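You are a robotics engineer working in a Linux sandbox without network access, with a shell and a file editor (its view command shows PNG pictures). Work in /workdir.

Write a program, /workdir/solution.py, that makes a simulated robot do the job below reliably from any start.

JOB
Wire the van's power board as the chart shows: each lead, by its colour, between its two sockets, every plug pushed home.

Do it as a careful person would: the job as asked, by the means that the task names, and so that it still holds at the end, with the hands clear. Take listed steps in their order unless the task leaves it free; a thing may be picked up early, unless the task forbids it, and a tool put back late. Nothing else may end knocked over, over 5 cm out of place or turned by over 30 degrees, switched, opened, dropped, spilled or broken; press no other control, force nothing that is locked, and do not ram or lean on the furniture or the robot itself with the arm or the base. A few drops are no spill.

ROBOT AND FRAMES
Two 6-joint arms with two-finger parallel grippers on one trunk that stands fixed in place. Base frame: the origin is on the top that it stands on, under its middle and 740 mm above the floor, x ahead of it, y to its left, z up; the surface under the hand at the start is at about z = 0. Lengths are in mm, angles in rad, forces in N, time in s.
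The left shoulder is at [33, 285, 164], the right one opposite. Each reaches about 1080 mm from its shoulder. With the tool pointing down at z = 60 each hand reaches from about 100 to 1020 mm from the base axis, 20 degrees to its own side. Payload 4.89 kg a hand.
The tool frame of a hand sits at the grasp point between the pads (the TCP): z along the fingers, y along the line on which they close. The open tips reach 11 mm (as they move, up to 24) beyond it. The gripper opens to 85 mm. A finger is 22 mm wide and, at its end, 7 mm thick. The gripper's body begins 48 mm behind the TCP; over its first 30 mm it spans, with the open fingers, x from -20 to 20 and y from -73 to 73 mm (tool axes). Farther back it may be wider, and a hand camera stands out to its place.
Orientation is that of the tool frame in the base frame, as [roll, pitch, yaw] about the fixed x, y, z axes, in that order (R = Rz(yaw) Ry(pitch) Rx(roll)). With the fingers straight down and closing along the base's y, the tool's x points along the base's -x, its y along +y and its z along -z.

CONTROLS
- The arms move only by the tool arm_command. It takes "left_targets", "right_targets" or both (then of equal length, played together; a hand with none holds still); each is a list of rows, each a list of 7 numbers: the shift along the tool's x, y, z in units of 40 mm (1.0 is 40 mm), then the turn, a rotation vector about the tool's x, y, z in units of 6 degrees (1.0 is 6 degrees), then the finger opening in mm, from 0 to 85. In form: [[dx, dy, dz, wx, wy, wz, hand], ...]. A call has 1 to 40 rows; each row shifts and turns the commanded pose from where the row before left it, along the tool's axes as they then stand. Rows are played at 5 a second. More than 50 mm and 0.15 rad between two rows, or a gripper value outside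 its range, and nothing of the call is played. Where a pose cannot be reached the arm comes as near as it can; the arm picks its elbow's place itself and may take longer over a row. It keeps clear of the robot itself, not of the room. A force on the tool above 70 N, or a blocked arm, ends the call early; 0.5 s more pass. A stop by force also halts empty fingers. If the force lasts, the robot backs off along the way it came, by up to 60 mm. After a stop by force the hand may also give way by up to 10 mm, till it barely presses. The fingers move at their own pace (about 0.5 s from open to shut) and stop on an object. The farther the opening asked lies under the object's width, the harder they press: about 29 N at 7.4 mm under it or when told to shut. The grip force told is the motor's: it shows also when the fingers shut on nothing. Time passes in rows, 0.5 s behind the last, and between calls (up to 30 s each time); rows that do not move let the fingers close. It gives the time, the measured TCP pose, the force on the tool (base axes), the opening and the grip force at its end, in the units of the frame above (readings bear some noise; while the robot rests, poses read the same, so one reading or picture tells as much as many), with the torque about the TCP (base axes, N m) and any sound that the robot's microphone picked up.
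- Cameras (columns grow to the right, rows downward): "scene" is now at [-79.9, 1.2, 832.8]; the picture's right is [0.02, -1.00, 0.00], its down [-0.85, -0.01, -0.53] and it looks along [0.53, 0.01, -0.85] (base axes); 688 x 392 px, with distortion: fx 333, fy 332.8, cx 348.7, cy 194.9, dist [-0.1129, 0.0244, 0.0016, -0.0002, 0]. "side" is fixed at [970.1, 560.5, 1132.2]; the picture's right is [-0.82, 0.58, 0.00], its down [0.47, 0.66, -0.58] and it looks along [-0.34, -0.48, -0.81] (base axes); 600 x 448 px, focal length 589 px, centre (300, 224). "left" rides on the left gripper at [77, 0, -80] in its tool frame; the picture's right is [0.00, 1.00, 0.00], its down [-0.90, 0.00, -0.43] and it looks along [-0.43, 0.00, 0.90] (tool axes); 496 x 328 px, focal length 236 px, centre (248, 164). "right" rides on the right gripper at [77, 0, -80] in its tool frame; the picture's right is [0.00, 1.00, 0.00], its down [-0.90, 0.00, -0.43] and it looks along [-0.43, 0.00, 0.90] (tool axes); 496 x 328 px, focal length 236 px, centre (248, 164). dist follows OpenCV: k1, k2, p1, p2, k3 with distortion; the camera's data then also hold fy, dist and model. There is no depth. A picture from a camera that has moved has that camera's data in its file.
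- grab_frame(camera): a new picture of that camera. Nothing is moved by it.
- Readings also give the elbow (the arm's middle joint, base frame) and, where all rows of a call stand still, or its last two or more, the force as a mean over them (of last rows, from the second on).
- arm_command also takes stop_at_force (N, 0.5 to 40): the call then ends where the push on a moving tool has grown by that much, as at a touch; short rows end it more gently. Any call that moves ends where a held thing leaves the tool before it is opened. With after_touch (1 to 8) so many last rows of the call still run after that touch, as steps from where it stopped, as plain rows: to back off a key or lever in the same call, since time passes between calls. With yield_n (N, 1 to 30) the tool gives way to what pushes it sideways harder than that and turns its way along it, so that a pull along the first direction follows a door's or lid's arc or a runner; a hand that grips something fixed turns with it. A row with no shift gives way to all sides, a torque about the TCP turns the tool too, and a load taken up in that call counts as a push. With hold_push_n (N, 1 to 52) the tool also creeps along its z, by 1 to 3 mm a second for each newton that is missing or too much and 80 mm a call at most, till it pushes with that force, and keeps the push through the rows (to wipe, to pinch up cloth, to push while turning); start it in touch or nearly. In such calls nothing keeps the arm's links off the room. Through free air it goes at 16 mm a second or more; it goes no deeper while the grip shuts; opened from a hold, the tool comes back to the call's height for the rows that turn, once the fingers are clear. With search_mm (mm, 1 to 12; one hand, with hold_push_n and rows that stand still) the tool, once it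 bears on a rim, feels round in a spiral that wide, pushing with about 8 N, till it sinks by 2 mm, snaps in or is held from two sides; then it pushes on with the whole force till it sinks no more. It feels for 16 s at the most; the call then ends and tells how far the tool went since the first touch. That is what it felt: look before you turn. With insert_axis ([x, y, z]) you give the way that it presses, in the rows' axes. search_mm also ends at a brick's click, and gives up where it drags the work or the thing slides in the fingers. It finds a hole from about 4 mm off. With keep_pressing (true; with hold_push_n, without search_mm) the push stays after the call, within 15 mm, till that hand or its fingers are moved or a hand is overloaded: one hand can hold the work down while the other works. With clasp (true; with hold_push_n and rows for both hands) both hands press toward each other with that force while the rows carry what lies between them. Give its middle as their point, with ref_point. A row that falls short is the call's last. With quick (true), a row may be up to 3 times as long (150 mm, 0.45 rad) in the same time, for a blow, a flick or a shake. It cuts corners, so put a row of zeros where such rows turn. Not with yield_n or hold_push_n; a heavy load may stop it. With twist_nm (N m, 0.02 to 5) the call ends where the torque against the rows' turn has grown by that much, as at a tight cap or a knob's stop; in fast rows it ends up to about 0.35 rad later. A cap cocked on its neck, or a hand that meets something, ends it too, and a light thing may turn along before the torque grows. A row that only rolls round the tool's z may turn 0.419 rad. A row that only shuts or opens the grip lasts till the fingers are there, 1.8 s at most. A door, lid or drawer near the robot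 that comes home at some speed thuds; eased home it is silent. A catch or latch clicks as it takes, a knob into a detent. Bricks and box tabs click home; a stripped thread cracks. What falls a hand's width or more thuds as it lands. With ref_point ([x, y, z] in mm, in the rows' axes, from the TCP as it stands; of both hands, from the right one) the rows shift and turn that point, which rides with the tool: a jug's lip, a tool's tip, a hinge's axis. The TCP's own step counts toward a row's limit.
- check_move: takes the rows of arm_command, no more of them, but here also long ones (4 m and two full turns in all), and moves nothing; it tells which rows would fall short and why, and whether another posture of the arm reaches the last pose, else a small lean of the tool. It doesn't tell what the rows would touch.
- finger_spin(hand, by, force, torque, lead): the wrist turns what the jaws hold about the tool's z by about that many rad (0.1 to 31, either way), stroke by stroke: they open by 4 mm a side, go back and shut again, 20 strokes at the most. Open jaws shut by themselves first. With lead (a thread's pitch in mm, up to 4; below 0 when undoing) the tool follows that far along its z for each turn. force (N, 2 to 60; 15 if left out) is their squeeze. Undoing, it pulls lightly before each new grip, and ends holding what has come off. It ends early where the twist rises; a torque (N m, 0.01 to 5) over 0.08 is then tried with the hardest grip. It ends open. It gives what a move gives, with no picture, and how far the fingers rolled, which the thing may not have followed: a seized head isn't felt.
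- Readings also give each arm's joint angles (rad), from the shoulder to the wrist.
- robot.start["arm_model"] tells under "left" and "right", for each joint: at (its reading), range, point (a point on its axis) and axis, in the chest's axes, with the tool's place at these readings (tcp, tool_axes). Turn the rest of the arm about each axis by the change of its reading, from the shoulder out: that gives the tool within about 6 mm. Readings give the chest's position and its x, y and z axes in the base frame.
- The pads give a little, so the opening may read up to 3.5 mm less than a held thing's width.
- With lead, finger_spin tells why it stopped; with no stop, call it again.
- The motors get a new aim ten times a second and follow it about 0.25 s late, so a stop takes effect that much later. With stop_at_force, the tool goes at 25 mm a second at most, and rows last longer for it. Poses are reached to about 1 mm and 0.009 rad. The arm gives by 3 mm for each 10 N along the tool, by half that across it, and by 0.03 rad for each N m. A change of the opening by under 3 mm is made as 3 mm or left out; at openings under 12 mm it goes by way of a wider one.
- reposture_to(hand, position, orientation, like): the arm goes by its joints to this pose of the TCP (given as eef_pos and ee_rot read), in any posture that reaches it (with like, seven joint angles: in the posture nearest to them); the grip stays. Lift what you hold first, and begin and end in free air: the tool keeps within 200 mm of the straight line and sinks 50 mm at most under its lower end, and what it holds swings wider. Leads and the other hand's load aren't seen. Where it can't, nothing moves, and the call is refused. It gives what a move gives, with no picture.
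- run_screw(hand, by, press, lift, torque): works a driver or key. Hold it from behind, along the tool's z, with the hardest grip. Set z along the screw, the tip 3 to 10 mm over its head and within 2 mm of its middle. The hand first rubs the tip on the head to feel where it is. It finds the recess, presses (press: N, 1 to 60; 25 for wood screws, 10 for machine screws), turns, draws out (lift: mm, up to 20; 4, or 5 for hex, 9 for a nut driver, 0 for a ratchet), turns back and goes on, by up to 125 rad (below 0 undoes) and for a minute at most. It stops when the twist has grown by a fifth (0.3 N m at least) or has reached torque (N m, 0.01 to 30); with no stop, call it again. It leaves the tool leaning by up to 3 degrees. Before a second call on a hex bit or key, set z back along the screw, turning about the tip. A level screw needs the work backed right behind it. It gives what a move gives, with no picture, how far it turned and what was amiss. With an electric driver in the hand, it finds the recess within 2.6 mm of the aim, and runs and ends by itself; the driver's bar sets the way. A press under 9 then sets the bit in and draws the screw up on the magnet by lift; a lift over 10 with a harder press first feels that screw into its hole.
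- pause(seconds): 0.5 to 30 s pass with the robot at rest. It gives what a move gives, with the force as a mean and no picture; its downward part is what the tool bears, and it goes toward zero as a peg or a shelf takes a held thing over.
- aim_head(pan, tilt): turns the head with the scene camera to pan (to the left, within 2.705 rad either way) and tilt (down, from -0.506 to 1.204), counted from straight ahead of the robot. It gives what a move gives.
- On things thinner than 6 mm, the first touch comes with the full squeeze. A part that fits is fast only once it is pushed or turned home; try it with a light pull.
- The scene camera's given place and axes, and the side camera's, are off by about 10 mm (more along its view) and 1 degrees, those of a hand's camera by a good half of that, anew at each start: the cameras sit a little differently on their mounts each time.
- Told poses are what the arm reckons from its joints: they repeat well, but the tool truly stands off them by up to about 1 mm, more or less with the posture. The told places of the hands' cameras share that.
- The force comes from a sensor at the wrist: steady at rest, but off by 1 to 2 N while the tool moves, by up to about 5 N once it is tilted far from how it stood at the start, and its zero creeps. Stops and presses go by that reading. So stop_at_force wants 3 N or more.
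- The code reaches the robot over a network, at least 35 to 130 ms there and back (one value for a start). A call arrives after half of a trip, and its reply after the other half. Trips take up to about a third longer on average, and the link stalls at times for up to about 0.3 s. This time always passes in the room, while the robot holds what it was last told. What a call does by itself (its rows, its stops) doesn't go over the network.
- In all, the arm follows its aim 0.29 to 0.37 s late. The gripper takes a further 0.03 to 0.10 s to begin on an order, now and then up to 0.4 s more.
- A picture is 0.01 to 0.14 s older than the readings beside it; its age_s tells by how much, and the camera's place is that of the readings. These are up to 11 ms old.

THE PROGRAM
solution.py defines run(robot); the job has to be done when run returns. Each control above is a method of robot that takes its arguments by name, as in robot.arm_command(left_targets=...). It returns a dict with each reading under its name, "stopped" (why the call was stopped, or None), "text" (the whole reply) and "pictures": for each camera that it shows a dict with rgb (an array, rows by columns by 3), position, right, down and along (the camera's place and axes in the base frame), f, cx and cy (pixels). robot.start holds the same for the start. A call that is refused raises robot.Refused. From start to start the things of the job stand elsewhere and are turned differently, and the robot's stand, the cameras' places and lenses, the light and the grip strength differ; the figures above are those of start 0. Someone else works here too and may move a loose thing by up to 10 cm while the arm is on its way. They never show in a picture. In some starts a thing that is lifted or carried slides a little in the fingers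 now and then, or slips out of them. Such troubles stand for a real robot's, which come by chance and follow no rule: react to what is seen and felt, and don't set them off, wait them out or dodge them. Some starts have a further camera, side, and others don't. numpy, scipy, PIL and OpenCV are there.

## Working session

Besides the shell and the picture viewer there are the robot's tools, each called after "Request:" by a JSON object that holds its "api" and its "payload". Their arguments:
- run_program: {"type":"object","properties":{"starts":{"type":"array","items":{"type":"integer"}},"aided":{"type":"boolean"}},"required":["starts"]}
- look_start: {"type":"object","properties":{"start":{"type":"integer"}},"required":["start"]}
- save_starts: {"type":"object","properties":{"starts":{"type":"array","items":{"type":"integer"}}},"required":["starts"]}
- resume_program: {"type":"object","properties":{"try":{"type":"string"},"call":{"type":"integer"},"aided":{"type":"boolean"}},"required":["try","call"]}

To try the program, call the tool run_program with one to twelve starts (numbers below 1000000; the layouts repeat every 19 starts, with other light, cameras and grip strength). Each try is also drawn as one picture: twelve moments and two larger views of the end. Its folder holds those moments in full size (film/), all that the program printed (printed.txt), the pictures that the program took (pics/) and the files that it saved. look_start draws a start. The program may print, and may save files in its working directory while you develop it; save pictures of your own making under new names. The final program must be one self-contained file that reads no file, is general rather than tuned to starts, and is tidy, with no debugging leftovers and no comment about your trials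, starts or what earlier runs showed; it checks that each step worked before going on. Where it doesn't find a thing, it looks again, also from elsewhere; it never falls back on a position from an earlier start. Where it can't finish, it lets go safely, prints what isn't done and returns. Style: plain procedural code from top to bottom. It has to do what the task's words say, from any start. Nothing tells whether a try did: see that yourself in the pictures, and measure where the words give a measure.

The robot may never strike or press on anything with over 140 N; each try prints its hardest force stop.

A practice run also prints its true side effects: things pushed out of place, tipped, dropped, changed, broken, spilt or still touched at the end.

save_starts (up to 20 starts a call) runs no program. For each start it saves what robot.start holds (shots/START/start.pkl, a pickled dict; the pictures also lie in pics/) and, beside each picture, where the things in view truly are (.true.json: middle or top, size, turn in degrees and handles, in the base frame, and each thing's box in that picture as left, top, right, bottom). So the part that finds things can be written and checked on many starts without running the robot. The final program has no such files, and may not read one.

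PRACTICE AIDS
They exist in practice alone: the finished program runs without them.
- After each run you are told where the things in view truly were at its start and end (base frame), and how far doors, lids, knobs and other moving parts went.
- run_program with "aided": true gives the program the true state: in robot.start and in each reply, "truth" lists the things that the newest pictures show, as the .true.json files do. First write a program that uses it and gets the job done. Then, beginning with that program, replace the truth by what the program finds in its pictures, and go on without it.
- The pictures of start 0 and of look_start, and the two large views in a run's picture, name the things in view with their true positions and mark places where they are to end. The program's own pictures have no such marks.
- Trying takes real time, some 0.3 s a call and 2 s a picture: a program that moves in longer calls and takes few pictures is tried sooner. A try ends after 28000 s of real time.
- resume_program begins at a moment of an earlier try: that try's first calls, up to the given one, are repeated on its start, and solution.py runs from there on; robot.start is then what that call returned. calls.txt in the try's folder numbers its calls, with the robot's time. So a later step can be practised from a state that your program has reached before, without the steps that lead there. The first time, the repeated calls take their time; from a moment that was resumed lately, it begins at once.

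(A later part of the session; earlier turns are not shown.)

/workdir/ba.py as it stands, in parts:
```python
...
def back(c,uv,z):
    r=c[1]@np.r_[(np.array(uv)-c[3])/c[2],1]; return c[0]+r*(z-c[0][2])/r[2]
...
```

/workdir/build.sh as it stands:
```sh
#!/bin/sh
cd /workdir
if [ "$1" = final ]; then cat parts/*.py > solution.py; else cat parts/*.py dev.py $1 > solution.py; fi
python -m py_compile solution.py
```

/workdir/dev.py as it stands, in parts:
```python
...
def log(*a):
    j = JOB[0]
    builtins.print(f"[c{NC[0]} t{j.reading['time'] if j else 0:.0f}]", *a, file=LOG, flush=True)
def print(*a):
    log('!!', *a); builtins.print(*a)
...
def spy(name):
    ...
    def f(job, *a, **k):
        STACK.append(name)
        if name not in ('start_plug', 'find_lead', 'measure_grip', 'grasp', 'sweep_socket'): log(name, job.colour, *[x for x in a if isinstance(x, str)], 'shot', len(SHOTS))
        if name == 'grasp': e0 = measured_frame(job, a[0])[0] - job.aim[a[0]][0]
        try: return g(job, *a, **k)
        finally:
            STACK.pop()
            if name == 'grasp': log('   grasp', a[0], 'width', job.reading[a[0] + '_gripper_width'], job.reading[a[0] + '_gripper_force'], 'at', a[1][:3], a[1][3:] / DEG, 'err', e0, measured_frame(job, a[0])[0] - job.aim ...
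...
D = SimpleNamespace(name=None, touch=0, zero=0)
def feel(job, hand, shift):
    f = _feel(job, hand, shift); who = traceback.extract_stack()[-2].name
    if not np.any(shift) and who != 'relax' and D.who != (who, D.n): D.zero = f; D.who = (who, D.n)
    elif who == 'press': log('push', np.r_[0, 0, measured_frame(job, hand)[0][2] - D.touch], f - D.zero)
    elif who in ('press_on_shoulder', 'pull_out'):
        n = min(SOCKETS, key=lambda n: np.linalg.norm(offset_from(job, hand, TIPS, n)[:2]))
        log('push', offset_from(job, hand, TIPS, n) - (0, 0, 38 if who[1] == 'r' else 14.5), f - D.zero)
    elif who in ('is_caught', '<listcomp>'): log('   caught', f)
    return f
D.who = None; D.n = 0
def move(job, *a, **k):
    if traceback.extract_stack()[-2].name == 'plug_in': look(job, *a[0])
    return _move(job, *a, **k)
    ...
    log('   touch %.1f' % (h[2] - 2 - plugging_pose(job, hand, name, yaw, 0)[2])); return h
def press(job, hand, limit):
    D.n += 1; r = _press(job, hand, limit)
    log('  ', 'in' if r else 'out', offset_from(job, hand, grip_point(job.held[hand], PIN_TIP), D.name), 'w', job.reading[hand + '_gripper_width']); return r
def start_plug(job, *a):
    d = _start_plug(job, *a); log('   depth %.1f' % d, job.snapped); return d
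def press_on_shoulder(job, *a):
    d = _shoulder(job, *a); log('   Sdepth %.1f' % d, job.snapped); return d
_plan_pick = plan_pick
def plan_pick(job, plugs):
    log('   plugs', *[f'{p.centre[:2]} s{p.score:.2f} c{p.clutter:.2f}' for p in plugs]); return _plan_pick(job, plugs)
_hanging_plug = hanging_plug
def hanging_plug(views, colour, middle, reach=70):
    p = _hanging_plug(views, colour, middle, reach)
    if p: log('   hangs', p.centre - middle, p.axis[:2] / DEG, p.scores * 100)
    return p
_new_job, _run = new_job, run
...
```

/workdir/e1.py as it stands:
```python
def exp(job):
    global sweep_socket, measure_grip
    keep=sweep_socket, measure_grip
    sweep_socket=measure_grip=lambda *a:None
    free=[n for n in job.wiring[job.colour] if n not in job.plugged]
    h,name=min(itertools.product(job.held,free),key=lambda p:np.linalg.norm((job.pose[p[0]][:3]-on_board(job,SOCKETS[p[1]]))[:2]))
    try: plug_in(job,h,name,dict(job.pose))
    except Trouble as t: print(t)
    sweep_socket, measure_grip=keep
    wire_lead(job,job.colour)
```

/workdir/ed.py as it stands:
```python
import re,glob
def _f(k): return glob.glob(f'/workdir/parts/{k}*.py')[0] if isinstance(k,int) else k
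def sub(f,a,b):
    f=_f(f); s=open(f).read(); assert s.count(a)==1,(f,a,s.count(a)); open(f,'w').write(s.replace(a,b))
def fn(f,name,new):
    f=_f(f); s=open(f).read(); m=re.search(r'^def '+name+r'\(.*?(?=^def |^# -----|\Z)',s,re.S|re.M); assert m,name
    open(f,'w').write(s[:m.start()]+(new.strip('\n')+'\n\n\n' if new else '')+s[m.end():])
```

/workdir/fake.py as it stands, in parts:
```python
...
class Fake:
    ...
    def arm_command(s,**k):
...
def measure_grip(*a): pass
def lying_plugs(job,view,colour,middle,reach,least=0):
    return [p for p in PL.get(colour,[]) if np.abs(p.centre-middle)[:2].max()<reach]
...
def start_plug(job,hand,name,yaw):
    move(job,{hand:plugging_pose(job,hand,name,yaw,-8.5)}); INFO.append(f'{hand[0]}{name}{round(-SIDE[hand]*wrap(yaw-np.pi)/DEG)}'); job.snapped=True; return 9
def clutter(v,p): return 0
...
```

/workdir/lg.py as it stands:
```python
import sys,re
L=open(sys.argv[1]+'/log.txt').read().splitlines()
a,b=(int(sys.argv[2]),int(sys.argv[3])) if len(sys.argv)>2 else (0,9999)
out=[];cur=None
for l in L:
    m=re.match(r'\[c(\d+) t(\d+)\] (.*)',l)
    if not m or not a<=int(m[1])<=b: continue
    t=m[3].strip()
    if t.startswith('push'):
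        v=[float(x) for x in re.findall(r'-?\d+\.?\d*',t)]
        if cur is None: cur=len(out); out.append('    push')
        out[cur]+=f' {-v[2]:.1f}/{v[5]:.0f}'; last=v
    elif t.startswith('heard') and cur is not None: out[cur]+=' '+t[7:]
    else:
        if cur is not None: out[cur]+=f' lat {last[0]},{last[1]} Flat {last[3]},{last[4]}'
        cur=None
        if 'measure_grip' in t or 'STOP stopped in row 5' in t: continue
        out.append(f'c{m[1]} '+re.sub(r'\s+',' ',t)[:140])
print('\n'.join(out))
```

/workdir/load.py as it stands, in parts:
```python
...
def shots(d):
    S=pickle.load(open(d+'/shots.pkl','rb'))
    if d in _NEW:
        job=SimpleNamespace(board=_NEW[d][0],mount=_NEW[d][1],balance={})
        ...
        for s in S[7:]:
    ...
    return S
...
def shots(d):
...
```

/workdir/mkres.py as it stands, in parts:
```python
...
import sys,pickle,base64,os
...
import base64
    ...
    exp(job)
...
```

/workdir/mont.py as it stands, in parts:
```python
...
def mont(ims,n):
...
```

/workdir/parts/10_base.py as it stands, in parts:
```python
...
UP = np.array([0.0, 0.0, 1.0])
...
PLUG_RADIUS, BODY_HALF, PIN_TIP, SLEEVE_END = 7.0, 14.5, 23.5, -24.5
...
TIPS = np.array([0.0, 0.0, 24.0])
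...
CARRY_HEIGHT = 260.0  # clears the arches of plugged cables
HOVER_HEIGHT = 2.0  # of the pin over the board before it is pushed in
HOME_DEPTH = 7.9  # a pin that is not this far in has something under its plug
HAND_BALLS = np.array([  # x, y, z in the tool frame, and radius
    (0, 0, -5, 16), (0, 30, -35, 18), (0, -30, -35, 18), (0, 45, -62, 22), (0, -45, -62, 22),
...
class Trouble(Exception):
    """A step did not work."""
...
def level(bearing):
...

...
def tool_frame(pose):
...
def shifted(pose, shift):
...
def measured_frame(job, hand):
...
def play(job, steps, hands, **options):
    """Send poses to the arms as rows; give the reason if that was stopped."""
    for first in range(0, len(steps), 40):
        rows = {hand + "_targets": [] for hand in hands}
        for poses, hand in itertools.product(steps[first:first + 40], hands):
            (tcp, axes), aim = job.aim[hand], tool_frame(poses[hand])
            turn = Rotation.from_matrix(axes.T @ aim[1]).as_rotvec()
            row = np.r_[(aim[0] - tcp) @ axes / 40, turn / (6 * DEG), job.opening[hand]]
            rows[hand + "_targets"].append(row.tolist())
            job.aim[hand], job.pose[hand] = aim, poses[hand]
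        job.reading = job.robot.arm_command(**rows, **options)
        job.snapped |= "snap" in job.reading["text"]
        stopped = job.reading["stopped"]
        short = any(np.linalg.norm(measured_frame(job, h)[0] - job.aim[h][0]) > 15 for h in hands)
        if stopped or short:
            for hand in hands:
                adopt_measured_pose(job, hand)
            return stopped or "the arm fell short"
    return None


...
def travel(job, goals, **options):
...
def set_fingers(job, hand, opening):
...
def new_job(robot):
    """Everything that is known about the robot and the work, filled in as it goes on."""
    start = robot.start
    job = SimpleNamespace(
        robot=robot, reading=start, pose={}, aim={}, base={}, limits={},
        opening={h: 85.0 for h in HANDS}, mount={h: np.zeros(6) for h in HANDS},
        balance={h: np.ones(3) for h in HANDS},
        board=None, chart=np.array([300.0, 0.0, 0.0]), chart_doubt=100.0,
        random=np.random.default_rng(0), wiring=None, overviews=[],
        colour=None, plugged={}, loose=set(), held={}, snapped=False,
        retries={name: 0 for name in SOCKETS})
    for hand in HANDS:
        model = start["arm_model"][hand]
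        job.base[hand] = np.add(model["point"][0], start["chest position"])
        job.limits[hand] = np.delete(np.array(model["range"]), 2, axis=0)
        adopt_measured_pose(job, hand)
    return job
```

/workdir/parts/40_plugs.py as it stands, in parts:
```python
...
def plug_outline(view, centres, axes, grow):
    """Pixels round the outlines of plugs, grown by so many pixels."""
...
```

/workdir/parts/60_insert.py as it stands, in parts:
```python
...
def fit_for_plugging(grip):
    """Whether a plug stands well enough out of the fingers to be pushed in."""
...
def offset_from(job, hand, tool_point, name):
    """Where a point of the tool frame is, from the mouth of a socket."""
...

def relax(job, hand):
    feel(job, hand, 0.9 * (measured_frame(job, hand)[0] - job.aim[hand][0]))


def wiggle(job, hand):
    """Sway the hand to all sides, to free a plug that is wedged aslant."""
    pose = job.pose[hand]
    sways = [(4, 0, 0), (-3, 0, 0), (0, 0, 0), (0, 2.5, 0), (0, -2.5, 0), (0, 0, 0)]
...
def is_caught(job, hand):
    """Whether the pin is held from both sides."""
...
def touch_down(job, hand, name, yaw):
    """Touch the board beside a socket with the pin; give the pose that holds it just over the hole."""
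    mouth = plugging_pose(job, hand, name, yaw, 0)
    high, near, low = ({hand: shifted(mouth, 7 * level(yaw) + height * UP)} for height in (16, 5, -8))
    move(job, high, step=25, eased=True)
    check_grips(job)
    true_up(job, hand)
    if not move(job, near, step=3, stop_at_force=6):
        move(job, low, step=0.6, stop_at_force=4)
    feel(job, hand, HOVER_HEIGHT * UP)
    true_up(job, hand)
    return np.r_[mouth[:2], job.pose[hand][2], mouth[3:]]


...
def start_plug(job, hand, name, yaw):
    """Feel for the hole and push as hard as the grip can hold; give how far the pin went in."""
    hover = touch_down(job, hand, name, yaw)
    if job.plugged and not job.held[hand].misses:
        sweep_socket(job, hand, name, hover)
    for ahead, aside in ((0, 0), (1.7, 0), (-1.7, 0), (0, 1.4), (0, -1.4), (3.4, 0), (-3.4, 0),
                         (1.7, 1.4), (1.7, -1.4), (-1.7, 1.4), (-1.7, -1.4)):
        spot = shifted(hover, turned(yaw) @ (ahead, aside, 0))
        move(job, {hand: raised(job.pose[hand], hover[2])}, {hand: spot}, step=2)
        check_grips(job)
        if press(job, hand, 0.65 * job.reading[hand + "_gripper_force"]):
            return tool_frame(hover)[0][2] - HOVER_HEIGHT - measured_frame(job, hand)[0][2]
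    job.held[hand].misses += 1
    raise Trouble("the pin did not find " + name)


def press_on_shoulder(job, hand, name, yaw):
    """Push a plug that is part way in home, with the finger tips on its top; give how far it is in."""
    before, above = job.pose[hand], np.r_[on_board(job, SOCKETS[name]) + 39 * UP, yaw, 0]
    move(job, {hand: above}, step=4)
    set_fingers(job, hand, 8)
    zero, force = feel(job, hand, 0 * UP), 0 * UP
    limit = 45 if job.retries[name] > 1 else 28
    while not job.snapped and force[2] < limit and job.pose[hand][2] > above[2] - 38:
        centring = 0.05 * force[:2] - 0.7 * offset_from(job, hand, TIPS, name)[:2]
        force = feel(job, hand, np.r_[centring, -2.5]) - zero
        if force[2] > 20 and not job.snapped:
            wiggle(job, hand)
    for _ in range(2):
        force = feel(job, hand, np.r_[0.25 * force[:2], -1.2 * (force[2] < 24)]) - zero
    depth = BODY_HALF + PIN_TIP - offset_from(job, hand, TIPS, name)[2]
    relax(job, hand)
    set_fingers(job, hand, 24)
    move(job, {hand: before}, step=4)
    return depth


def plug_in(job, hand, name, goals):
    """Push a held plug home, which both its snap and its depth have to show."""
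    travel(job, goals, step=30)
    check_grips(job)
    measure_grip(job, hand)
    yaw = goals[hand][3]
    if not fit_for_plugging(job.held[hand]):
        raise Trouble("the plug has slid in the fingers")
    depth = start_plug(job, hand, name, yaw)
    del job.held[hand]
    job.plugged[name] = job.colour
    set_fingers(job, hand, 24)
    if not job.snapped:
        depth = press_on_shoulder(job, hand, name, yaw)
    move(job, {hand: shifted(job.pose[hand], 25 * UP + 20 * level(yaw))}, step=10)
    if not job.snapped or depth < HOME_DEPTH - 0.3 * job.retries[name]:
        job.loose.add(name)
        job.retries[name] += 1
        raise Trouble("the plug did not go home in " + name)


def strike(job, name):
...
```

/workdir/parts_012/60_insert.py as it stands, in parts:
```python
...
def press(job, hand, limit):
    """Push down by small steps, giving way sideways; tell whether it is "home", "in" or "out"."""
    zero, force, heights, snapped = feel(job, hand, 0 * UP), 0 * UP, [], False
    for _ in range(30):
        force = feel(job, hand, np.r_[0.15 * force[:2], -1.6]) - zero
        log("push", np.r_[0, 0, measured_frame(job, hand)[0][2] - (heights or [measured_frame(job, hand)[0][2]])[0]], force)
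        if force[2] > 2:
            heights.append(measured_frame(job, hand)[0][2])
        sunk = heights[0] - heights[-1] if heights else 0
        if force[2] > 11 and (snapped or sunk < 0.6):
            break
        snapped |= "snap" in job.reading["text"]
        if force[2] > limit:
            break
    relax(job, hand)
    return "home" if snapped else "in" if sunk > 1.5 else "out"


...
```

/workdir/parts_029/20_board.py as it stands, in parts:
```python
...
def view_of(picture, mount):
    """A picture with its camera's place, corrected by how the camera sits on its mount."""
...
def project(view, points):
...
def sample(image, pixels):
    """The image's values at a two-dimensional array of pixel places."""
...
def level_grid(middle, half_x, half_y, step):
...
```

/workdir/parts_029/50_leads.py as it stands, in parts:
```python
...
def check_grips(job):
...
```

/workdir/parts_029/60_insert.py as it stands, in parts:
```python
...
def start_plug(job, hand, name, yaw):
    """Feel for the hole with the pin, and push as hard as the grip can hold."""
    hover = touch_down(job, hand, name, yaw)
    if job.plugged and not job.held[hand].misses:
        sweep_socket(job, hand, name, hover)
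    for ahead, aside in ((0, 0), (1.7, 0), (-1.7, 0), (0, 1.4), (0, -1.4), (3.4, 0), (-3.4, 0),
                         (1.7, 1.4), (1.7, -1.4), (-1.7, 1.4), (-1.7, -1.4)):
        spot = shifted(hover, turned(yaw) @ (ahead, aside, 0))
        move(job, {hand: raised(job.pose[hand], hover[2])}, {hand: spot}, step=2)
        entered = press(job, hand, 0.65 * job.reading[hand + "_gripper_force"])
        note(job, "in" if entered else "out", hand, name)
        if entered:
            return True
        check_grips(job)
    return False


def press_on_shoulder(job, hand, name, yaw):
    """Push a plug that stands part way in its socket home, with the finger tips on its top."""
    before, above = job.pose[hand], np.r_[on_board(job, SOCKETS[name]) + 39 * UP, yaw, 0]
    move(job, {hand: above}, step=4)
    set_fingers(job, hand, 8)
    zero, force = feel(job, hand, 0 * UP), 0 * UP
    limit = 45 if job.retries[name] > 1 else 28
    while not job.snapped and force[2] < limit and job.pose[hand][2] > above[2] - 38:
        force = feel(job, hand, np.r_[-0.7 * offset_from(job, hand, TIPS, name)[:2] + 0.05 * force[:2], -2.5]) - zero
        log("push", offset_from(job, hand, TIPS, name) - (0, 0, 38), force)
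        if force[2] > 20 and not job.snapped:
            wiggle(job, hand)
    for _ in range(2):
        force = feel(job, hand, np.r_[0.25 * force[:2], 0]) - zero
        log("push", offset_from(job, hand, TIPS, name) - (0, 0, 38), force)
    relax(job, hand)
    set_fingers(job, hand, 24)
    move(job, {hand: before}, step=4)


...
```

Request:
{"api": "resume_program", "payload": {"try": "014_start9", "call": 262, "aided": true}}

```text
start 9: the program ran to its end; ended at 576 s after 47 calls; force stops 0; side effects: none; picture: runs/030_start9/film.png
truly, at the start (base frame, mm): red lead middle [506.0, 398.0, 3.0]; red plug middle [561.0, 304.0, 7.0], turned 18.0 degrees; red plug middle [520.0, 289.0, 7.0], turned -161.0 degrees; yellow lead middle [264.0, 372.0, 3.0]; yellow plug middle [313.0, 274.0, 7.0], turned -165.0 degrees; yellow plug middle [270.0, 263.0, 7.0], turned 14.0 degrees; orange lead middle [607.0, -285.0, 3.0]; orange plug middle [640.0, -182.0, 7.0], turned 174.0 degrees; orange plug middle [597.0, -177.0, 7.0], turned -7.0 degrees; white lead middle [614.0, 395.0, 3.0]; white plug middle [653.0, 294.0, 7.0], turned 9.0 degrees; white plug middle [609.0, 287.0, 7.0], turned -169.0 degrees; green lead middle [415.0, -274.0, 3.0]; green plug middle [421.0, -165.0, 7.0], turned 8.0 degrees; green plug middle [378.0, -171.0, 7.0], turned -170.0 degrees; blue lead middle [503.0, -320.0, 3.0]
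truly, at the end (base frame, mm): red lead middle [506.0, 398.0, 3.0]; red plug middle [561.0, 304.0, 7.0], turned 18.0 degrees; red plug middle [520.0, 289.0, 7.0], turned -161.0 degrees; yellow lead middle [453.0, -78.0, 86.0]; yellow plug middle [525.0, -47.0, 55.0], turned 7.0 degrees; yellow plug middle [433.0, -56.0, 82.0], turned 80.0 degrees; orange lead middle [607.0, -285.0, 3.0]; orange plug middle [640.0, -182.0, 7.0], turned 174.0 degrees; orange plug middle [597.0, -177.0, 7.0], turned -7.0 degrees; white lead middle [614.0, 395.0, 3.0]; white plug middle [653.0, 294.0, 7.0], turned 9.0 degrees; white plug middle [609.0, 287.0, 7.0], turned -169.0 degrees; green lead middle [527.0, 150.0, 74.0]; green plug middle [489.0, 76.0, 57.0], turned -120.0 degrees; green plug middle [606.0, 143.0, 55.0], turned 97.0 degrees; blue lead middle [492.0, 83.0, 76.0]
```

Request:
{"api": "resume_program", "payload": {"try": "014_start3", "call": 380, "aided": true}}

```text
start 3: the program ran to its end; ended at 854 s after 86 calls; force stops 0; side effects: none; picture: runs/031_start3/film.png
truly, at the start (base frame, mm): red lead middle [547.0, 391.0, 3.0]; red plug middle [575.0, 286.0, 7.0], turned 3.0 degrees; red plug middle [531.0, 283.0, 7.0], turned -176.0 degrees; yellow lead middle [286.0, 409.0, 3.0]; yellow plug middle [355.0, 325.0, 7.0], turned -152.0 degrees; yellow plug middle [316.0, 304.0, 7.0], turned 27.0 degrees; orange lead middle [636.0, -316.0, 3.0]; orange plug middle [633.0, -208.0, 7.0], turned -166.0 degrees; orange plug middle [590.0, -218.0, 7.0], turned 12.0 degrees; white lead middle [623.0, 411.0, 3.0]; white plug middle [667.0, 311.0, 7.0], turned 11.0 degrees; white plug middle [623.0, 302.0, 7.0], turned -166.0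 degrees; green lead middle [382.0, -300.0, 3.0]; green plug middle [435.0, -205.0, 7.0], turned -18.0 degrees; green plug middle [393.0, -192.0, 7.0], turned 164.0 degrees; blue lead middle [504.0, -330.0, 3.0]
truly, at the end (base frame, mm): red lead middle [547.0, 391.0, 3.0]; red plug middle [575.0, 286.0, 7.0], turned 3.0 degrees; red plug middle [531.0, 283.0, 7.0], turned -176.0 degrees; yellow lead middle [453.0, -79.0, 86.0]; yellow plug middle [525.0, -47.0, 55.0], turned 4.0 degrees; yellow plug middle [432.0, -57.0, 82.0], turned 78.0 degrees; orange lead middle [399.0, 139.0, 76.0]; orange plug middle [428.0, 76.0, 60.0], turned -100.0 degrees; orange plug middle [453.0, 143.0, 55.0], turned 98.0 degrees; white lead middle [623.0, 411.0, 3.0]; white plug middle [667.0, 311.0, 7.0], turned 11.0 degrees; white plug middle [623.0, 302.0, 7.0], turned -166.0 degrees; green lead middle [524.0, 150.0, 74.0]; green plug middle [489.0, 76.0, 57.0], turned -120.0 degrees; green plug middle [605.0, 144.0, 55.0], turned 97.0 degrees; blue lead middle [491.0, 84.0, 76.0]
```

```bash
cd /workdir; python lg.py runs/030_start9 0 290 | cut -c1-400; python lg.py runs/031_start3 0 445 | cut -c1-500; python feet.py 'runs/030* runs/031*' 6 2>/dev/null
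```

```text
c262 plug_in yellow left SOLAR shot 0
c266 touch -0.2
    push -0.2/-0 0.8/1 2.0/2 2.6/5 3.5/6 4.2/8 4.9/10 5.5/12 snap 8.2/10 9.7/11 lat 0.0,0.0 Flat -2.3,0.3
c279 in [ 0.4 0.3 -9.7] w 12.8
c279 depth 9.6 True
c283 plug_in yellow right CHARGE shot 1
c285 true-believed grip right [ 0.4 0.3 -0.7] tilt 3 shot 1
c286 seen-believed [-0.2 0. 0.1] pin [ 1.3 0. -0.9] angle 62>58 [59.9 50.3]
c290 touch 0.1
c380 plug_in orange right A shot 0
c384 touch 0.0
    push -1.0/0 0.8/1 1.9/3 2.9/4 3.6/5 4.4/8 4.9/9 5.7/11 6.3/12 7.1/14 8.7/14 8.8/17 9.0/21 lat 0.0,0.0 Flat -1.0,0.1
c401 caught [-1.7 3.7 4.4]
c402 caught [ 2.9 -0.8 4. ]
c403 caught [0.9 1. 4. ]
c403 in [-0.2 0.7 -7.3] w 13.1
c403 depth 7.5 False
c404 press_on_shoulder orange right A shot 0
    push 1.2/1 3.2/1 5.9/1 6.8/3 7.2/9 8.4/12 8.8/16 9.3/20 snap 8.7/28 8.6/28 8.9/26 lat -0.6,0.2 Flat -2.0,-0.5
c422 Sdepth 8.9 True
c425 plug_in orange left LAMP shot 1
c427 true-believed grip left [-0. 0.3 0.9] tilt 1 shot 1
c428 seen-believed [0.3 0. 0.2] pin [ 0.8 0. -0.1] angle 60>58 [64.8 53.7]
c432 touch 0.3
    push -0.4/1 0.8/2 1.8/4 2.7/7 3.3/8 4.1/11 4.7/13 5.2/16 5.5/18
```

View /workdir/v/a.png

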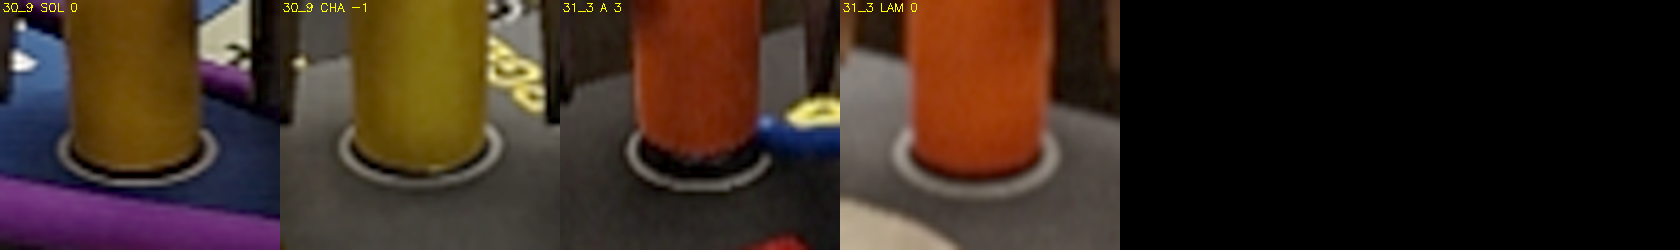

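```bash
cd /workdir && python - <<'E'
import re,glob,numpy as np
o=[]
for f in glob.glob('/workdir/runs/029*/log.txt'):
    for m in re.finditer(r'push \[\s*\S+\s+\S+\s+(\S+?)\s*\].*\n.*depth (\S+) True',open(f).read()): o.append(-float(m[1])-float(m[2]))
o=np.sort(o).round(1);print(len(o),o[:4],np.median(o),o[-10:])
E
cat > e.py <<'E'
exec(open('ed.py').read())
sub(1,'''HOVER_HEIGHT = 2.0  # of the pin over the board before it is pushed in
HOME_DEPTH = 7.9  # a pin that is not this far in has something under its plug
''','')
sub(6,'HOVER_HEIGHT * UP','2 * UP')
sub(1,'snapped=False,','snapped=False, rebound=0.0,')
fn(6,'relax','''
def relax(job, hand):
    """Take the load off the hand, noting how far what it pressed on springs back."""
    pressed = measured_frame(job, hand)[0]
    feel(job, hand, 0.9 * (pressed - job.aim[hand][0]))
    job.rebound = measured_frame(job, hand)[0][2] - pressed[2]
''')
sub(6,'''"""Feel for the hole and push as hard as the grip can hold; give how far the pin went in."""''','''"""Feel for the hole with the pin, and push as hard as the grip can hold."""''')
sub(6,'return tool_frame(hover)[0][2] - HOVER_HEIGHT - measured_frame(job, hand)[0][2]','return')
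sub(6,'"""Push a plug that is part way in home, with the finger tips on its top; give how far it is in."""','"""Push a plug that stands part way in its socket home, with the finger tips on its top."""')
sub(6,'''    depth = BODY_HALF + PIN_TIP - offset_from(job, hand, TIPS, name)[2]
''','')
sub(6,'''    return depth
''','')
sub(6,'depth = start_plug','start_plug');sub(6,'depth = press_on','press_on')
sub(6,'"""Push a held plug home, which both its snap and its depth have to show."""','"""Push a held plug home: it has to snap in, and not to spring back off a cable under it."""')
sub(6,'depth < HOME_DEPTH - 0.3 * job.retries[name]','job.rebound > 0.9 + 0.2 * job.retries[name]')
sub('dev.py',"log('   depth %.1f' % d, job.snapped)","log('   depth %.1f' % (D.touch - measured_frame(job, a[0])[0][2]), job.snapped, 'rebound %.1f' % job.rebound)")
sub('dev.py',"log('   Sdepth %.1f' % d, job.snapped)","log('   Srebound %.1f' % job.rebound, job.snapped)")
E
python e.py; python mkres.py 014_start9 262 014_start3 380 014_start16 501 e1.py
```

```text
141 [0. 0. 0. 0.] 0.1 [0.2 0.2 0.2 0.2 0.2 0.2 0.2 0.2 0.2 0.2]
```

Request:
{"api": "resume_program", "payload": {"try": "014_start3", "call": 380, "aided": true}}

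```text
start 3: the program ran to its end; ended at 830 s after 69 calls; force stops 1, the hardest at 109 N; side effects: none; picture: runs/032_start3/film.png
truly, at the start (base frame, mm): red lead middle [547.0, 391.0, 3.0]; red plug middle [575.0, 286.0, 7.0], turned 3.0 degrees; red plug middle [531.0, 283.0, 7.0], turned -176.0 degrees; yellow lead middle [286.0, 409.0, 3.0]; yellow plug middle [355.0, 325.0, 7.0], turned -152.0 degrees; yellow plug middle [316.0, 304.0, 7.0], turned 27.0 degrees; orange lead middle [636.0, -316.0, 3.0]; orange plug middle [633.0, -208.0, 7.0], turned -166.0 degrees; orange plug middle [590.0, -218.0, 7.0], turned 12.0 degrees; white lead middle [623.0, 411.0, 3.0]; white plug middle [667.0, 311.0, 7.0], turned 11.0 degrees; white plug middle [623.0, 302.0, 7.0], turned -166.0 degrees; green lead middle [382.0, -300.0, 3.0]; green plug middle [435.0, -205.0, 7.0], turned -18.0 degrees; green plug middle [393.0, -192.0, 7.0], turned 164.0 degrees; blue lead middle [504.0, -330.0, 3.0]
truly, at the end (base frame, mm): red lead middle [547.0, 391.0, 3.0]; red plug middle [575.0, 286.0, 7.0], turned 3.0 degrees; red plug middle [531.0, 283.0, 7.0], turned -176.0 degrees; yellow lead middle [453.0, -79.0, 86.0]; yellow plug middle [525.0, -47.0, 55.0], turned 4.0 degrees; yellow plug middle [432.0, -57.0, 82.0], turned 78.0 degrees; orange lead middle [396.0, 139.0, 75.0]; orange plug middle [428.0, 76.0, 60.0], turned -103.0 degrees; orange plug middle [453.0, 144.0, 55.0], turned 98.0 degrees; white lead middle [623.0, 411.0, 3.0]; white plug middle [667.0, 311.0, 7.0], turned 11.0 degrees; white plug middle [623.0, 302.0, 7.0], turned -166.0 degrees; green lead middle [524.0, 150.0, 74.0]; green plug middle [489.0, 76.0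, 57.0], turned -120.0 degrees; green plug middle [605.0, 144.0, 55.0], turned 97.0 degrees; blue lead middle [491.0, 84.0, 76.0]
```

```bash
cd /workdir; python lg.py runs/032_start3 0 415 | cut -c1-500; for r in 018 019 020; do python lg.py runs/${r}* 0 999 | cut -c1-300; done
```

```text
c380 plug_in orange right A shot 0
c384 touch 0.2
    push -1.0/0 1.1/1 2.2/3 3.2/4 3.9/6 4.4/7 5.3/10 5.7/11 6.6/14 6.9/15 8.6/16 8.9/18 lat 0.0,0.0 Flat -0.8,-0.3
c400 caught [-1.9 3.7 4.1]
c401 caught [ 2.2 -0.7 4.3]
c402 caught [0.2 1.2 4.1]
c402 in [-0.4 -0.3 -7. ] w 13.1
c402 depth 7.3 False rebound 1.6
c403 press_on_shoulder orange right A shot 0
    push 1.0/0 4.1/0 6.2/1 7.2/4 7.4/9 8.6/12 8.7/18 9.0/22
c380 plug_in orange right A shot 0
    push -0.0/0 -0.0/1 -0.0/3 1.3/5 1.8/6 2.7/8 3.2/10 4.1/12 4.2/14 5.4/15 6.0/16 6.3/19 lat 0.0,0.0 Flat -1.1,-0.9
c397 in [-1.7 -1.4 -8.6] F [9. 9.4 4.6] w 13.1
c398 press_on_shoulder orange right A shot 0
    push 3.4/0 5.9/2 7.5/3 7.8/8 8.0/14 8.5/18 snap lat 0.7,0.5 Flat -1.8,0.4
c408 STOP stopped in row 2 (right hand): the force on the tool passed its limit at 86 N (t ['f', 'press_on_shoulder']
    push 8.2/3 8.2/4 8.2/3 lat 0.5,1.0 Flat -1.6,0.3
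c415 END real 92
c262 plug_in yellow left SOLAR shot 0
    push -0.0/1 -0.0/2 -0.0/3 1.1/5 1.9/6 2.5/8 3.3/11 3.7/12 4.5/15 5.6/16 5.8/20 5.8/22 5.9/26 lat 0.0,0.0 Flat -2.4,-0.4
c280 in [ 0.5 -0.3 -5.7] F [-1.4 -0.2 9.1] w 12.8
c281 press_on_shoulder yellow left SOLAR shot 0
    push 2.0/1 3.5/2 5.0/4 5.9/8 7.1/11 7.7/14 8.2/20 8.7/24 snap 8.5/25 8.5/24 lat 0.9,0.6 Flat -1.1,1.5
c300 END real 107
c501 plug_in red left IN shot 0
    push -0.0/2 -0.0/3 0.6/6 1.5/8 2.5/10 2.7/11 3.4/15 3.9/16 4.2/19 4.7/22 6.4/20 6.4/24 7.5/25 8.9/25 10.7/25 11.7/25 lat 0.0,0.0 Flat 1.7,-1.0
c522 in [ 0.7 -1.8 -12.2] F [ 0. -1.2 8.5] w 13.9
c523 press_on_shoulder red left IN shot 0
    push 3.4/2 5.1/4 6.5/6 6.7/11 7.3/16 7.4/20 7.8/24 8.3/28 8.8/29 8.8/28 lat 0.0,-1.2 Flat -1.4,-1.1
c540 STOP stopped in row 2 (left hand): the held thing left the tool; the commanded pose i ['press_on_shoulder', 'relax']
c544 !! the plug did not go home in IN
c544 END real 139
```

```bash
cd /workdir && grep -A16 "^.c412" runs/032_start3/log.txt | cut -c1-160
```

```text
[c412 t768] push [-0.1  0.2 -8.6] [-1.7 -0.1 12.2]
[c413 t769] push [ 0.4  0.5 -8.7] [-1.7 -0.1 17.7]
[c414 t770] push [ 0.7  0.9 -9. ] [-2.2 -0.2 21.6]
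[c416 t775]    heard: snap
[c416 t775]    STOP stopped in row 2 (right hand): the force on the tool passed its limit at 109 N ( ['f', 'press_on_shoulder', 'feel']
[c416 t776] push [ 0.4  1.6 -8.2] [-0.1  0.2  2. ]
[c417 t778] push [ 0.3  1.7 -8. ] [-0.6  0.2  3.2]
[c418 t779] push [ 0.5  1.7 -7.9] [-1.1 -0.5  7.9]
[c421 t783]    Srebound 0.0 True
[c424 t792] plug_in orange left LAMP shot 1
[c426 t794]    true-believed grip left [ 0.3 -0.3  1.5] tilt 1 shot 1
[c427 t794]    seen-believed [0.  0.  0.8] pin [0.1 0.  0.7] angle 60>60 [66.3 55. ]
[c431 t803]    touch 0.5
[c435 t814] push [0.  0.  0.2] [-0.2 -0.5  0.1]
[c436 t816] push [ 0.   0.  -0.5] [ 2.2 -0.1  1.5]
[c437 t817] push [ 0.   0.  -1.6] [ 1.  -0.1  3.6]
[c438 t818] push [ 0.   0.  -2.7] [0.5 0.4 6. ]
```

```bash
cd /workdir && cat > drop.py <<'E'
import re,glob,sys,numpy as np
for pat in sys.argv[1:]:
  o=[];rb=[]
  for f in sorted(glob.glob(f'/workdir/runs/{pat}*/log.txt')):
    T=open(f).read()
    for blk in re.split(r'(?=\[c\d+ t\d+\] plug_in)',T)[1:]:
        if 'heard: snap' not in blk: continue
        a,b=blk.split('heard: snap',1)
        P=lambda s:[-float(x) for x in re.findall(r'push \[\s*\S+\s+\S+\s+(\S+?)\s*\]',s)]
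        b=re.split(r'unplug|pick_up',b)[0]
        if P(a) and P(b): o.append((round(P(b)[-1]-P(a)[-1],1),f.split('/')[3][9:],blk.split()[5],'S'*('press_on' in a)))
    rb+=[round(-float(m[1])-float(m[2]),1) for m in re.finditer(r'push \[\s*\S+\s+\S+\s+(\S+?)\s*\].*\n.*depth (\S+) False',T)]
  print(pat,len(o),*sorted(o)[:10]);print(sorted(rb)[-8:])
E
python drop.py 014 025 029; for s in 1 6 9; do python lg.py runs/014_start$s 0 999 | grep -A12 "plug_in orange right A" | grep "push\|STOP" | head -4 | cut -c1-250; done
```

```text
014 141 (-1.2, '1', 'A', 'S') (0.3, '3', 'A', 'S') (1.0, '9', 'A', 'S') (1.3, '6', 'E', '') (1.4, '3', 'PUMP', '') (1.5, '17', 'LOAD', '') (1.6, '17', 'D', '') (1.6, '6', 'PHONE', '') (1.7, '1', 'FAN', '') (1.7, '1', 'LOAD', '')
[]
025 134 (1.2, '18', 'LOAD', '') (1.4, '12', 'LOAD', '') (1.5, '1', 'METER', '') (1.5, '10', 'PHONE', '') (1.5, '13', 'IN', '') (1.5, '14', 'B', '') (1.5, '14', 'FAN', 'S') (1.6, '1', 'D', '') (1.6, '1', 'IN', '') (1.6, '13', 'METER', '')
[]
029 168 (1.4, '101', 'FAN', '') (1.4, '126', 'LAMP', 'S') (1.4, '18', 'A', '') (1.4, '18', 'LOAD', '') (1.5, '101', 'E', '') (1.5, '126', 'E', '') (1.5, '129', 'LOAD', '') (1.5, '129', 'SOLAR', '') (1.5, '13', 'D', '') (1.5, '131', 'FAN', '')
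[0.2, 0.2, 0.2, 0.2, 0.2, 0.2, 0.3, 0.3]
    push -0.0/0 -0.0/1 -0.0/3 1.2/6 1.7/7 2.3/8 2.8/11 3.1/14 3.9/17 4.3/18 5.8/20 lat 0.0,0.0 Flat -1.7,0.8
    push 1.8/-0 3.7/1 5.6/2 6.3/7 6.4/11 6.6/18 8.0/20 8.1/25 8.3/30 8.9/38 snap lat -0.3,0.4 Flat -5.7,-2.3
c377 STOP stopped in row 2 (right hand): the force on the tool passed its limit at 100 N ( ['f', 'press_on_shoulder']
    push 7.7/3 7.7/3 7.7/3 lat -0.1,-0.3 Flat -1.0,-0.6
    push -0.0/-0 -0.0/1 -0.0/2 -0.0/3 0.9/5 1.4/6 2.4/8 3.3/10 4.5/12 4.7/14 4.8/16 4.9/20 4.9/23 5.1/26 snap 6.3/26 6.8/30 lat 0.0,0.0 Flat -3.1,-1.2
    push -0.0/2 -0.0/3 0.7/5 1.8/6 2.6/9 3.3/12 3.8/13 6.4/12 snap 7.8/13 8.4/15 lat 0.0,0.0 Flat -0.1,-0.6
    push -0.0/0 -0.0/2 1.0/4 1.8/6 2.9/9 3.3/11 3.8/13 4.3/15 5.0/17 6.5/17 6.5/20 6.6/22 6.7/26 6.9/27 lat 0.0,0.0 Flat -0.5,-0.4
    push 3.3/1 4.8/3 6.5/4 6.7/8 6.8/15 6.9/19 7.7/23 snap 8.8/26 8.8/26 8.7/26 lat -0.4,-0.3 Flat -2.3,-2.2
    push -0.0/-0 -0.0/2 -0.0/3 0.7/6 1.5/8 2.0/10 3.1/11 3.5/13 5.2/13 snap 6.9/13 7.2/18 lat 0.0,0.0 Flat -1.2,0.0
```

```bash
cd /workdir && cat > e.py <<'E'
exec(open('ed.py').read())
sub(1,'snapped=False, rebound=0.0,','before_snap=None,')
sub(1,'''        job.reading = job.robot.arm_command(**rows, **options)
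        job.snapped |= "snap" in job.reading["text"]
''','''        before, job.reading = job.reading, job.robot.arm_command(**rows, **options)
        if "snap" in job.reading["text"]:
            job.before_snap = before
''')
fn(6,'relax','''
def ease_off(job, hand):
    """Take the load off a plug and tell how it stands.

    It snaps home with a jerk, whereas a cable under it is springy and holds it up.
    """
    pressed = measured_frame(job, hand)[0]
    feel(job, hand, 0.9 * (pressed - job.aim[hand][0]))
    height = measured_frame(job, hand)[0][2]
    if job.before_snap:
        return "home" if job.before_snap[hand + "_eef_pos"][2] - height > 0.8 else "held up"
    return "part way in" if height - pressed[2] < 1 else "held up"
''')
fn(6,'press','''
def press(job, hand, limit):
    """Push down by small steps, giving way sideways; tell how the plug stands, or None beside the hole."""
    zero, force, heights, job.before_snap = feel(job, hand, 0 * UP), 0 * UP, [], None
    for _ in range(30):
        snapped = job.before_snap is not None
        force = feel(job, hand, np.r_[0.15 * force[:2], -1.6]) - zero
        if force[2] > 2:
            heights.append(measured_frame(job, hand)[0][2])
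        sunk = heights[0] - heights[-1] if heights else 0
        if force[2] > (11 if snapped or sunk < 0.9 else limit):
            break
    stand = ease_off(job, hand)
    return stand if job.before_snap or (sunk > 1.5 and is_caught(job, hand)) else None
''')
sub(6,'''        if press(job, hand, 0.65 * job.reading[hand + "_gripper_force"]):
            return
''','''        stand = press(job, hand, 0.65 * job.reading[hand + "_gripper_force"])
        if stand:
            return stand
''')
sub(6,'while not job.snapped and','while not job.before_snap and')
sub(6,'> 20 and not job.snapped','> 20 and not job.before_snap')
sub(6,'''    relax(job, hand)
    set_fingers(job, hand, 24)
    move(job, {hand: before}, step=4)
''','''    stand = ease_off(job, hand)
    set_fingers(job, hand, 24)
    move(job, {hand: before}, step=4)
    return stand
''')
fn(6,'plug_in','''
def plug_in(job, hand, name, goals):
    """Push a held plug home and let it go; one that will not go home is noted, to be done over."""
    travel(job, goals, step=30)
    check_grips(job)
    measure_grip(job, hand)
    yaw = goals[hand][3]
    if not fit_for_plugging(job.held[hand]):
        raise Trouble("the plug has slid in the fingers")
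    stand = start_plug(job, hand, name, yaw)
    del job.held[hand]
    job.plugged[name] = job.colour
    set_fingers(job, hand, 24)
    if stand == "part way in":
        stand = press_on_shoulder(job, hand, name, yaw)
    move(job, {hand: shifted(job.pose[hand], 25 * UP + 20 * level(yaw))}, step=10)
    if stand != "home":
        job.loose.add(name)
        job.retries[name] += 1
        raise Trouble(f"the plug is {stand} at {name}")
''')
sub('dev.py',"job.snapped, 'rebound %.1f' % job.rebound)","d)")
sub('dev.py',"log('   Srebound %.1f' % job.rebound, job.snapped)","log('   S', d)")
sub('dev.py',"who != 'relax'","who != 'ease_off'")
sub('dev.py',"    elif who in ('is_caught', '<listcomp>'): log('   caught', f)\n","    elif who == 'ease_off' and job.before_snap: log('   gain %.1f' % (job.before_snap[hand + '_eef_pos'][2] - measured_frame(job, hand)[0][2]))\n")
sub('fake.py','job.snapped=True; return 9','return "home"')
E
python e.py; grep -n "snapped" parts/*.py dev.py; python mkres.py 014_start9 262 014_start3 380 014_start16 501 e1.py
```

```text
parts/60_insert.py:105:        snapped = job.before_snap is not None
parts/60_insert.py:110:        if force[2] > (11 if snapped or sunk < 0.9 else limit):
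```

Request:
{"api": "resume_program", "payload": {"try": "014_start3", "call": 380, "aided": true}}

```text
start 3: the program ran to its end; ended at 1155 s after 265 calls; force stops 0; side effects: none; picture: runs/033_start3/film.png
truly, at the start (base frame, mm): red lead middle [547.0, 391.0, 3.0]; red plug middle [575.0, 286.0, 7.0], turned 3.0 degrees; red plug middle [531.0, 283.0, 7.0], turned -176.0 degrees; yellow lead middle [286.0, 409.0, 3.0]; yellow plug middle [355.0, 325.0, 7.0], turned -152.0 degrees; yellow plug middle [316.0, 304.0, 7.0], turned 27.0 degrees; orange lead middle [636.0, -316.0, 3.0]; orange plug middle [633.0, -208.0, 7.0], turned -166.0 degrees; orange plug middle [590.0, -218.0, 7.0], turned 12.0 degrees; white lead middle [623.0, 411.0, 3.0]; white plug middle [667.0, 311.0, 7.0], turned 11.0 degrees; white plug middle [623.0, 302.0, 7.0], turned -166.0 degrees; green lead middle [382.0, -300.0, 3.0]; green plug middle [435.0, -205.0, 7.0], turned -18.0 degrees; green plug middle [393.0, -192.0, 7.0], turned 164.0 degrees; blue lead middle [504.0, -330.0, 3.0]
truly, at the end (base frame, mm): red lead middle [547.0, 391.0, 3.0]; red plug middle [575.0, 286.0, 7.0], turned 3.0 degrees; red plug middle [531.0, 283.0, 7.0], turned -176.0 degrees; yellow lead middle [453.0, -79.0, 86.0]; yellow plug middle [525.0, -47.0, 55.0], turned 4.0 degrees; yellow plug middle [432.0, -57.0, 82.0], turned 78.0 degrees; orange lead middle [401.0, 139.0, 75.0]; orange plug middle [428.0, 76.0, 58.0], turned -109.0 degrees; orange plug middle [453.0, 143.0, 55.0], turned 98.0 degrees; white lead middle [623.0, 411.0, 3.0]; white plug middle [667.0, 311.0, 7.0], turned 11.0 degrees; white plug middle [623.0, 302.0, 7.0], turned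 -166.0 degrees; green lead middle [524.0, 151.0, 74.0]; green plug middle [489.0, 76.0, 57.0], turned -120.0 degrees; green plug middle [605.0, 144.0, 55.0], turned 97.0 degrees; blue lead middle [492.0, 90.0, 76.0]
the plug is held up at A
orange lead: the plug is held up at A
orange lead: the plug is held up at A
```

```bash
cd /workdir && python lg.py runs/033_start3 0 615 | grep -v "believed\|touch" | cut -c1-260; python feet.py 'runs/033*' 6 2>/dev/null
```

```text
c380 plug_in orange right A shot 0
    push -1.0/0 1.1/1 2.2/3 3.2/4 3.8/6 4.8/8 5.1/9 6.3/12 6.9/12 8.0/14 8.0/18 8.1/19 lat 0.0,0.0 Flat -0.9,0.3
c402 in [-0.3 0. -5.9] w 13.4
c402 depth 6.2 held up
c405 !! the plug is held up at A
c406 unplug orange A shot 1
c406 pull_out orange right A shot 1
c411 grasp right width 13.4 26.6 at [430.2 78.5 57.7] [240. -30.] err [-0.1 -0.5 0.2] [-0.1 0.1 0.1]
    push -0.1/-6 -5.9/-0 -7.4/-1 -10.3/-1 -12.3/-1 -15.4/-1 -17.2/-1 -20.3/-1 -23.0/-1 -24.8/-1 lat 0.9,2.5 Flat -0.5,0.1
c423 plug_in orange right A shot 1
    push -0.1/0 0.6/1 0.7/5 0.8/9 0.8/11 lat 0.0,0.0 Flat -1.8,-1.7
c440 out [-0. -0.7 -2. ] w 13.4
    push -0.5/0 0.5/1 1.8/3 2.7/4 3.6/6 4.1/9 4.5/12 4.8/14 5.7/16 5.7/18 lat 0.0,0.0 Flat -0.1,1.7
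c456 in [-1.2 -1.8 -6.6] w 13.1
c456 depth 5.6 part way in
c457 press_on_shoulder orange right A shot 3
    push 1.4/0 3.8/0 6.1/1 6.5/6 6.7/11 7.8/13 9.4/16 9.5/19 snap 9.6/27 9.6/27 9.6/26 lat -0.0,0.2 Flat -0.6,0.0
c472 gain -0.3
c474 S held up
c476 !! orange lead: the plug is held up at A
c477 unplug orange A shot 4
c477 pull_out orange right A shot 4
c482 grasp right width 13.4 26.2 at [431. 77.8 57.7] [220. -30.] err [-0.5 -0.4 -0.1] [-0.4 -0.3 0.1]
    push -0.7/-5 -1.6/-12 pop -7.9/-0 -9.6/-0 -12.6/-1 -15.2/-1 -17.6/-1 -20.2/-1 -22.8/-1 -24.8/-1 lat 2.9,0.4 Flat 0.5,-0.4
c494 plug_in orange right A shot 4
    push 0.0/0 0.7/1 2.1/2 3.0/5 3.9/6 4.6/8 5.4/10 6.0/11 7.2/12 7.6/14 7.7/17 7.7/22 lat 0.0,0.0 Flat -2.6,-2.6
c521 in [ 0.6 0.4 -8.6] w 13.4
c521 depth 7.4 part way in
c522 press_on_shoulder orange right A shot 6
    push 1.5/0 4.6/1 6.7/1 7.6/4 7.9/9 8.5/14 snap 9.5/16 9.5/20 9.5/23 lat 0.1,0.3 Flat -1.9,-1.4
c535 gain 0.8
c537 S held up
c539 !! orange lead: the plug is held up at A
c540 unplug orange A shot 7
c540 pull_out orange right A shot 7
c545 grasp right width 13.4 26.8 at [431. 77.8 57.7] [220. -30.] err [0.9 0.8 0.5] [-0.2 0.3 0.7]
    push -1.2/-5 -1.9/-11 pop -8.6/0 -10.2/-1 -12.6/-1 -14.8/-1 -17.7/-1 -20.0/-1 -22.9/-1 -25.0/-1 lat 2.0,2.0 Flat -0.2,0.5
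c557 plug_in orange right A shot 7
    push 0.2/1 0.6/1 2.0/3 3.0/4 3.5/6 4.4/8 4.9/11 5.6/12 6.3/14 6.8/16 7.4/18 lat 0.0,0.0 Flat -0.2,-0.1
c583 in [ 0.2 0.2 -8.3] w 13.1
c583 depth 7.4 part way in
c584 press_on_shoulder orange right A shot 9
    push 1.7/0 3.9/1 6.5/1 8.0/3 8.2/10 8.6/14 8.7/18 snap 10.4/21 10.4/22 10.6/24 lat -0.5,-0.7 Flat -1.2,-1.0
c598 gain 1.4
c600 S home
c603 plug_in orange left LAMP shot 10
    push -0.8/-0 1.0/2
```

View /workdir/v/a.png

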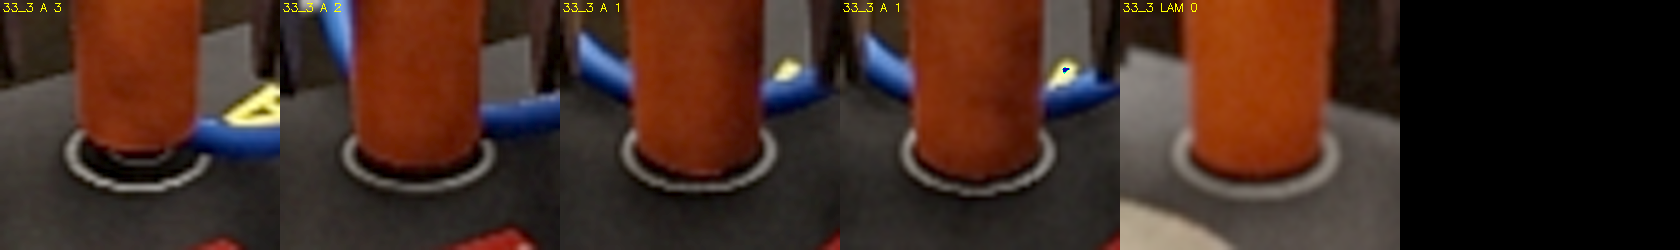

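```bash
cd /workdir && cat > fp.py <<'E'
exec(open('load.py').read())
ims=[]
S=shots('runs/025_start13')
for s in [s for s in S if s['tag'].endswith('survey_table')][:4]:
    job=SimpleNamespace(**s['job']);v=view_of(s['pic'],job.mount[s['cam']])
    for p in lying_plugs(job,v,'white',v.position,260,.5):
        if p.centre[1]<-500:
            im=np.clip(v.rgb,0,255).astype(np.uint8)[:,:,::-1].copy()
            for q in plug_outline(v,p.centre[None],p.axis[None],2)[0]: cv2.circle(im,tuple(int(x) for x in q),1,(0,0,255),-1)
            ims.append(im)
p=pickle.load(open('shots/130/start.pkl','rb'))['pictures']['scene']
K=np.array([[p['f'],0,p['cx']],[0,p['fy'],p['cy']],[0,0,1]]);p['rgb']=cv2.undistort(p['rgb'],K,np.array(p['dist']));v=view_of(p,np.zeros(6))
for z in (0,-740):
    im=sample(v.rgb,project(v,level_grid(np.array([700,0,z]),981,1485,6.)))[::-1,::-1,::-1].copy()
    for y in range(-1000,1001,500): cv2.line(im,(248-y//6,0),(248-y//6,328),(0,0,255),1)
    ims.append(im)
cv2.imwrite('v/a.png',mont(ims,3))
E
python fp.py
```

```text
(no output)
```

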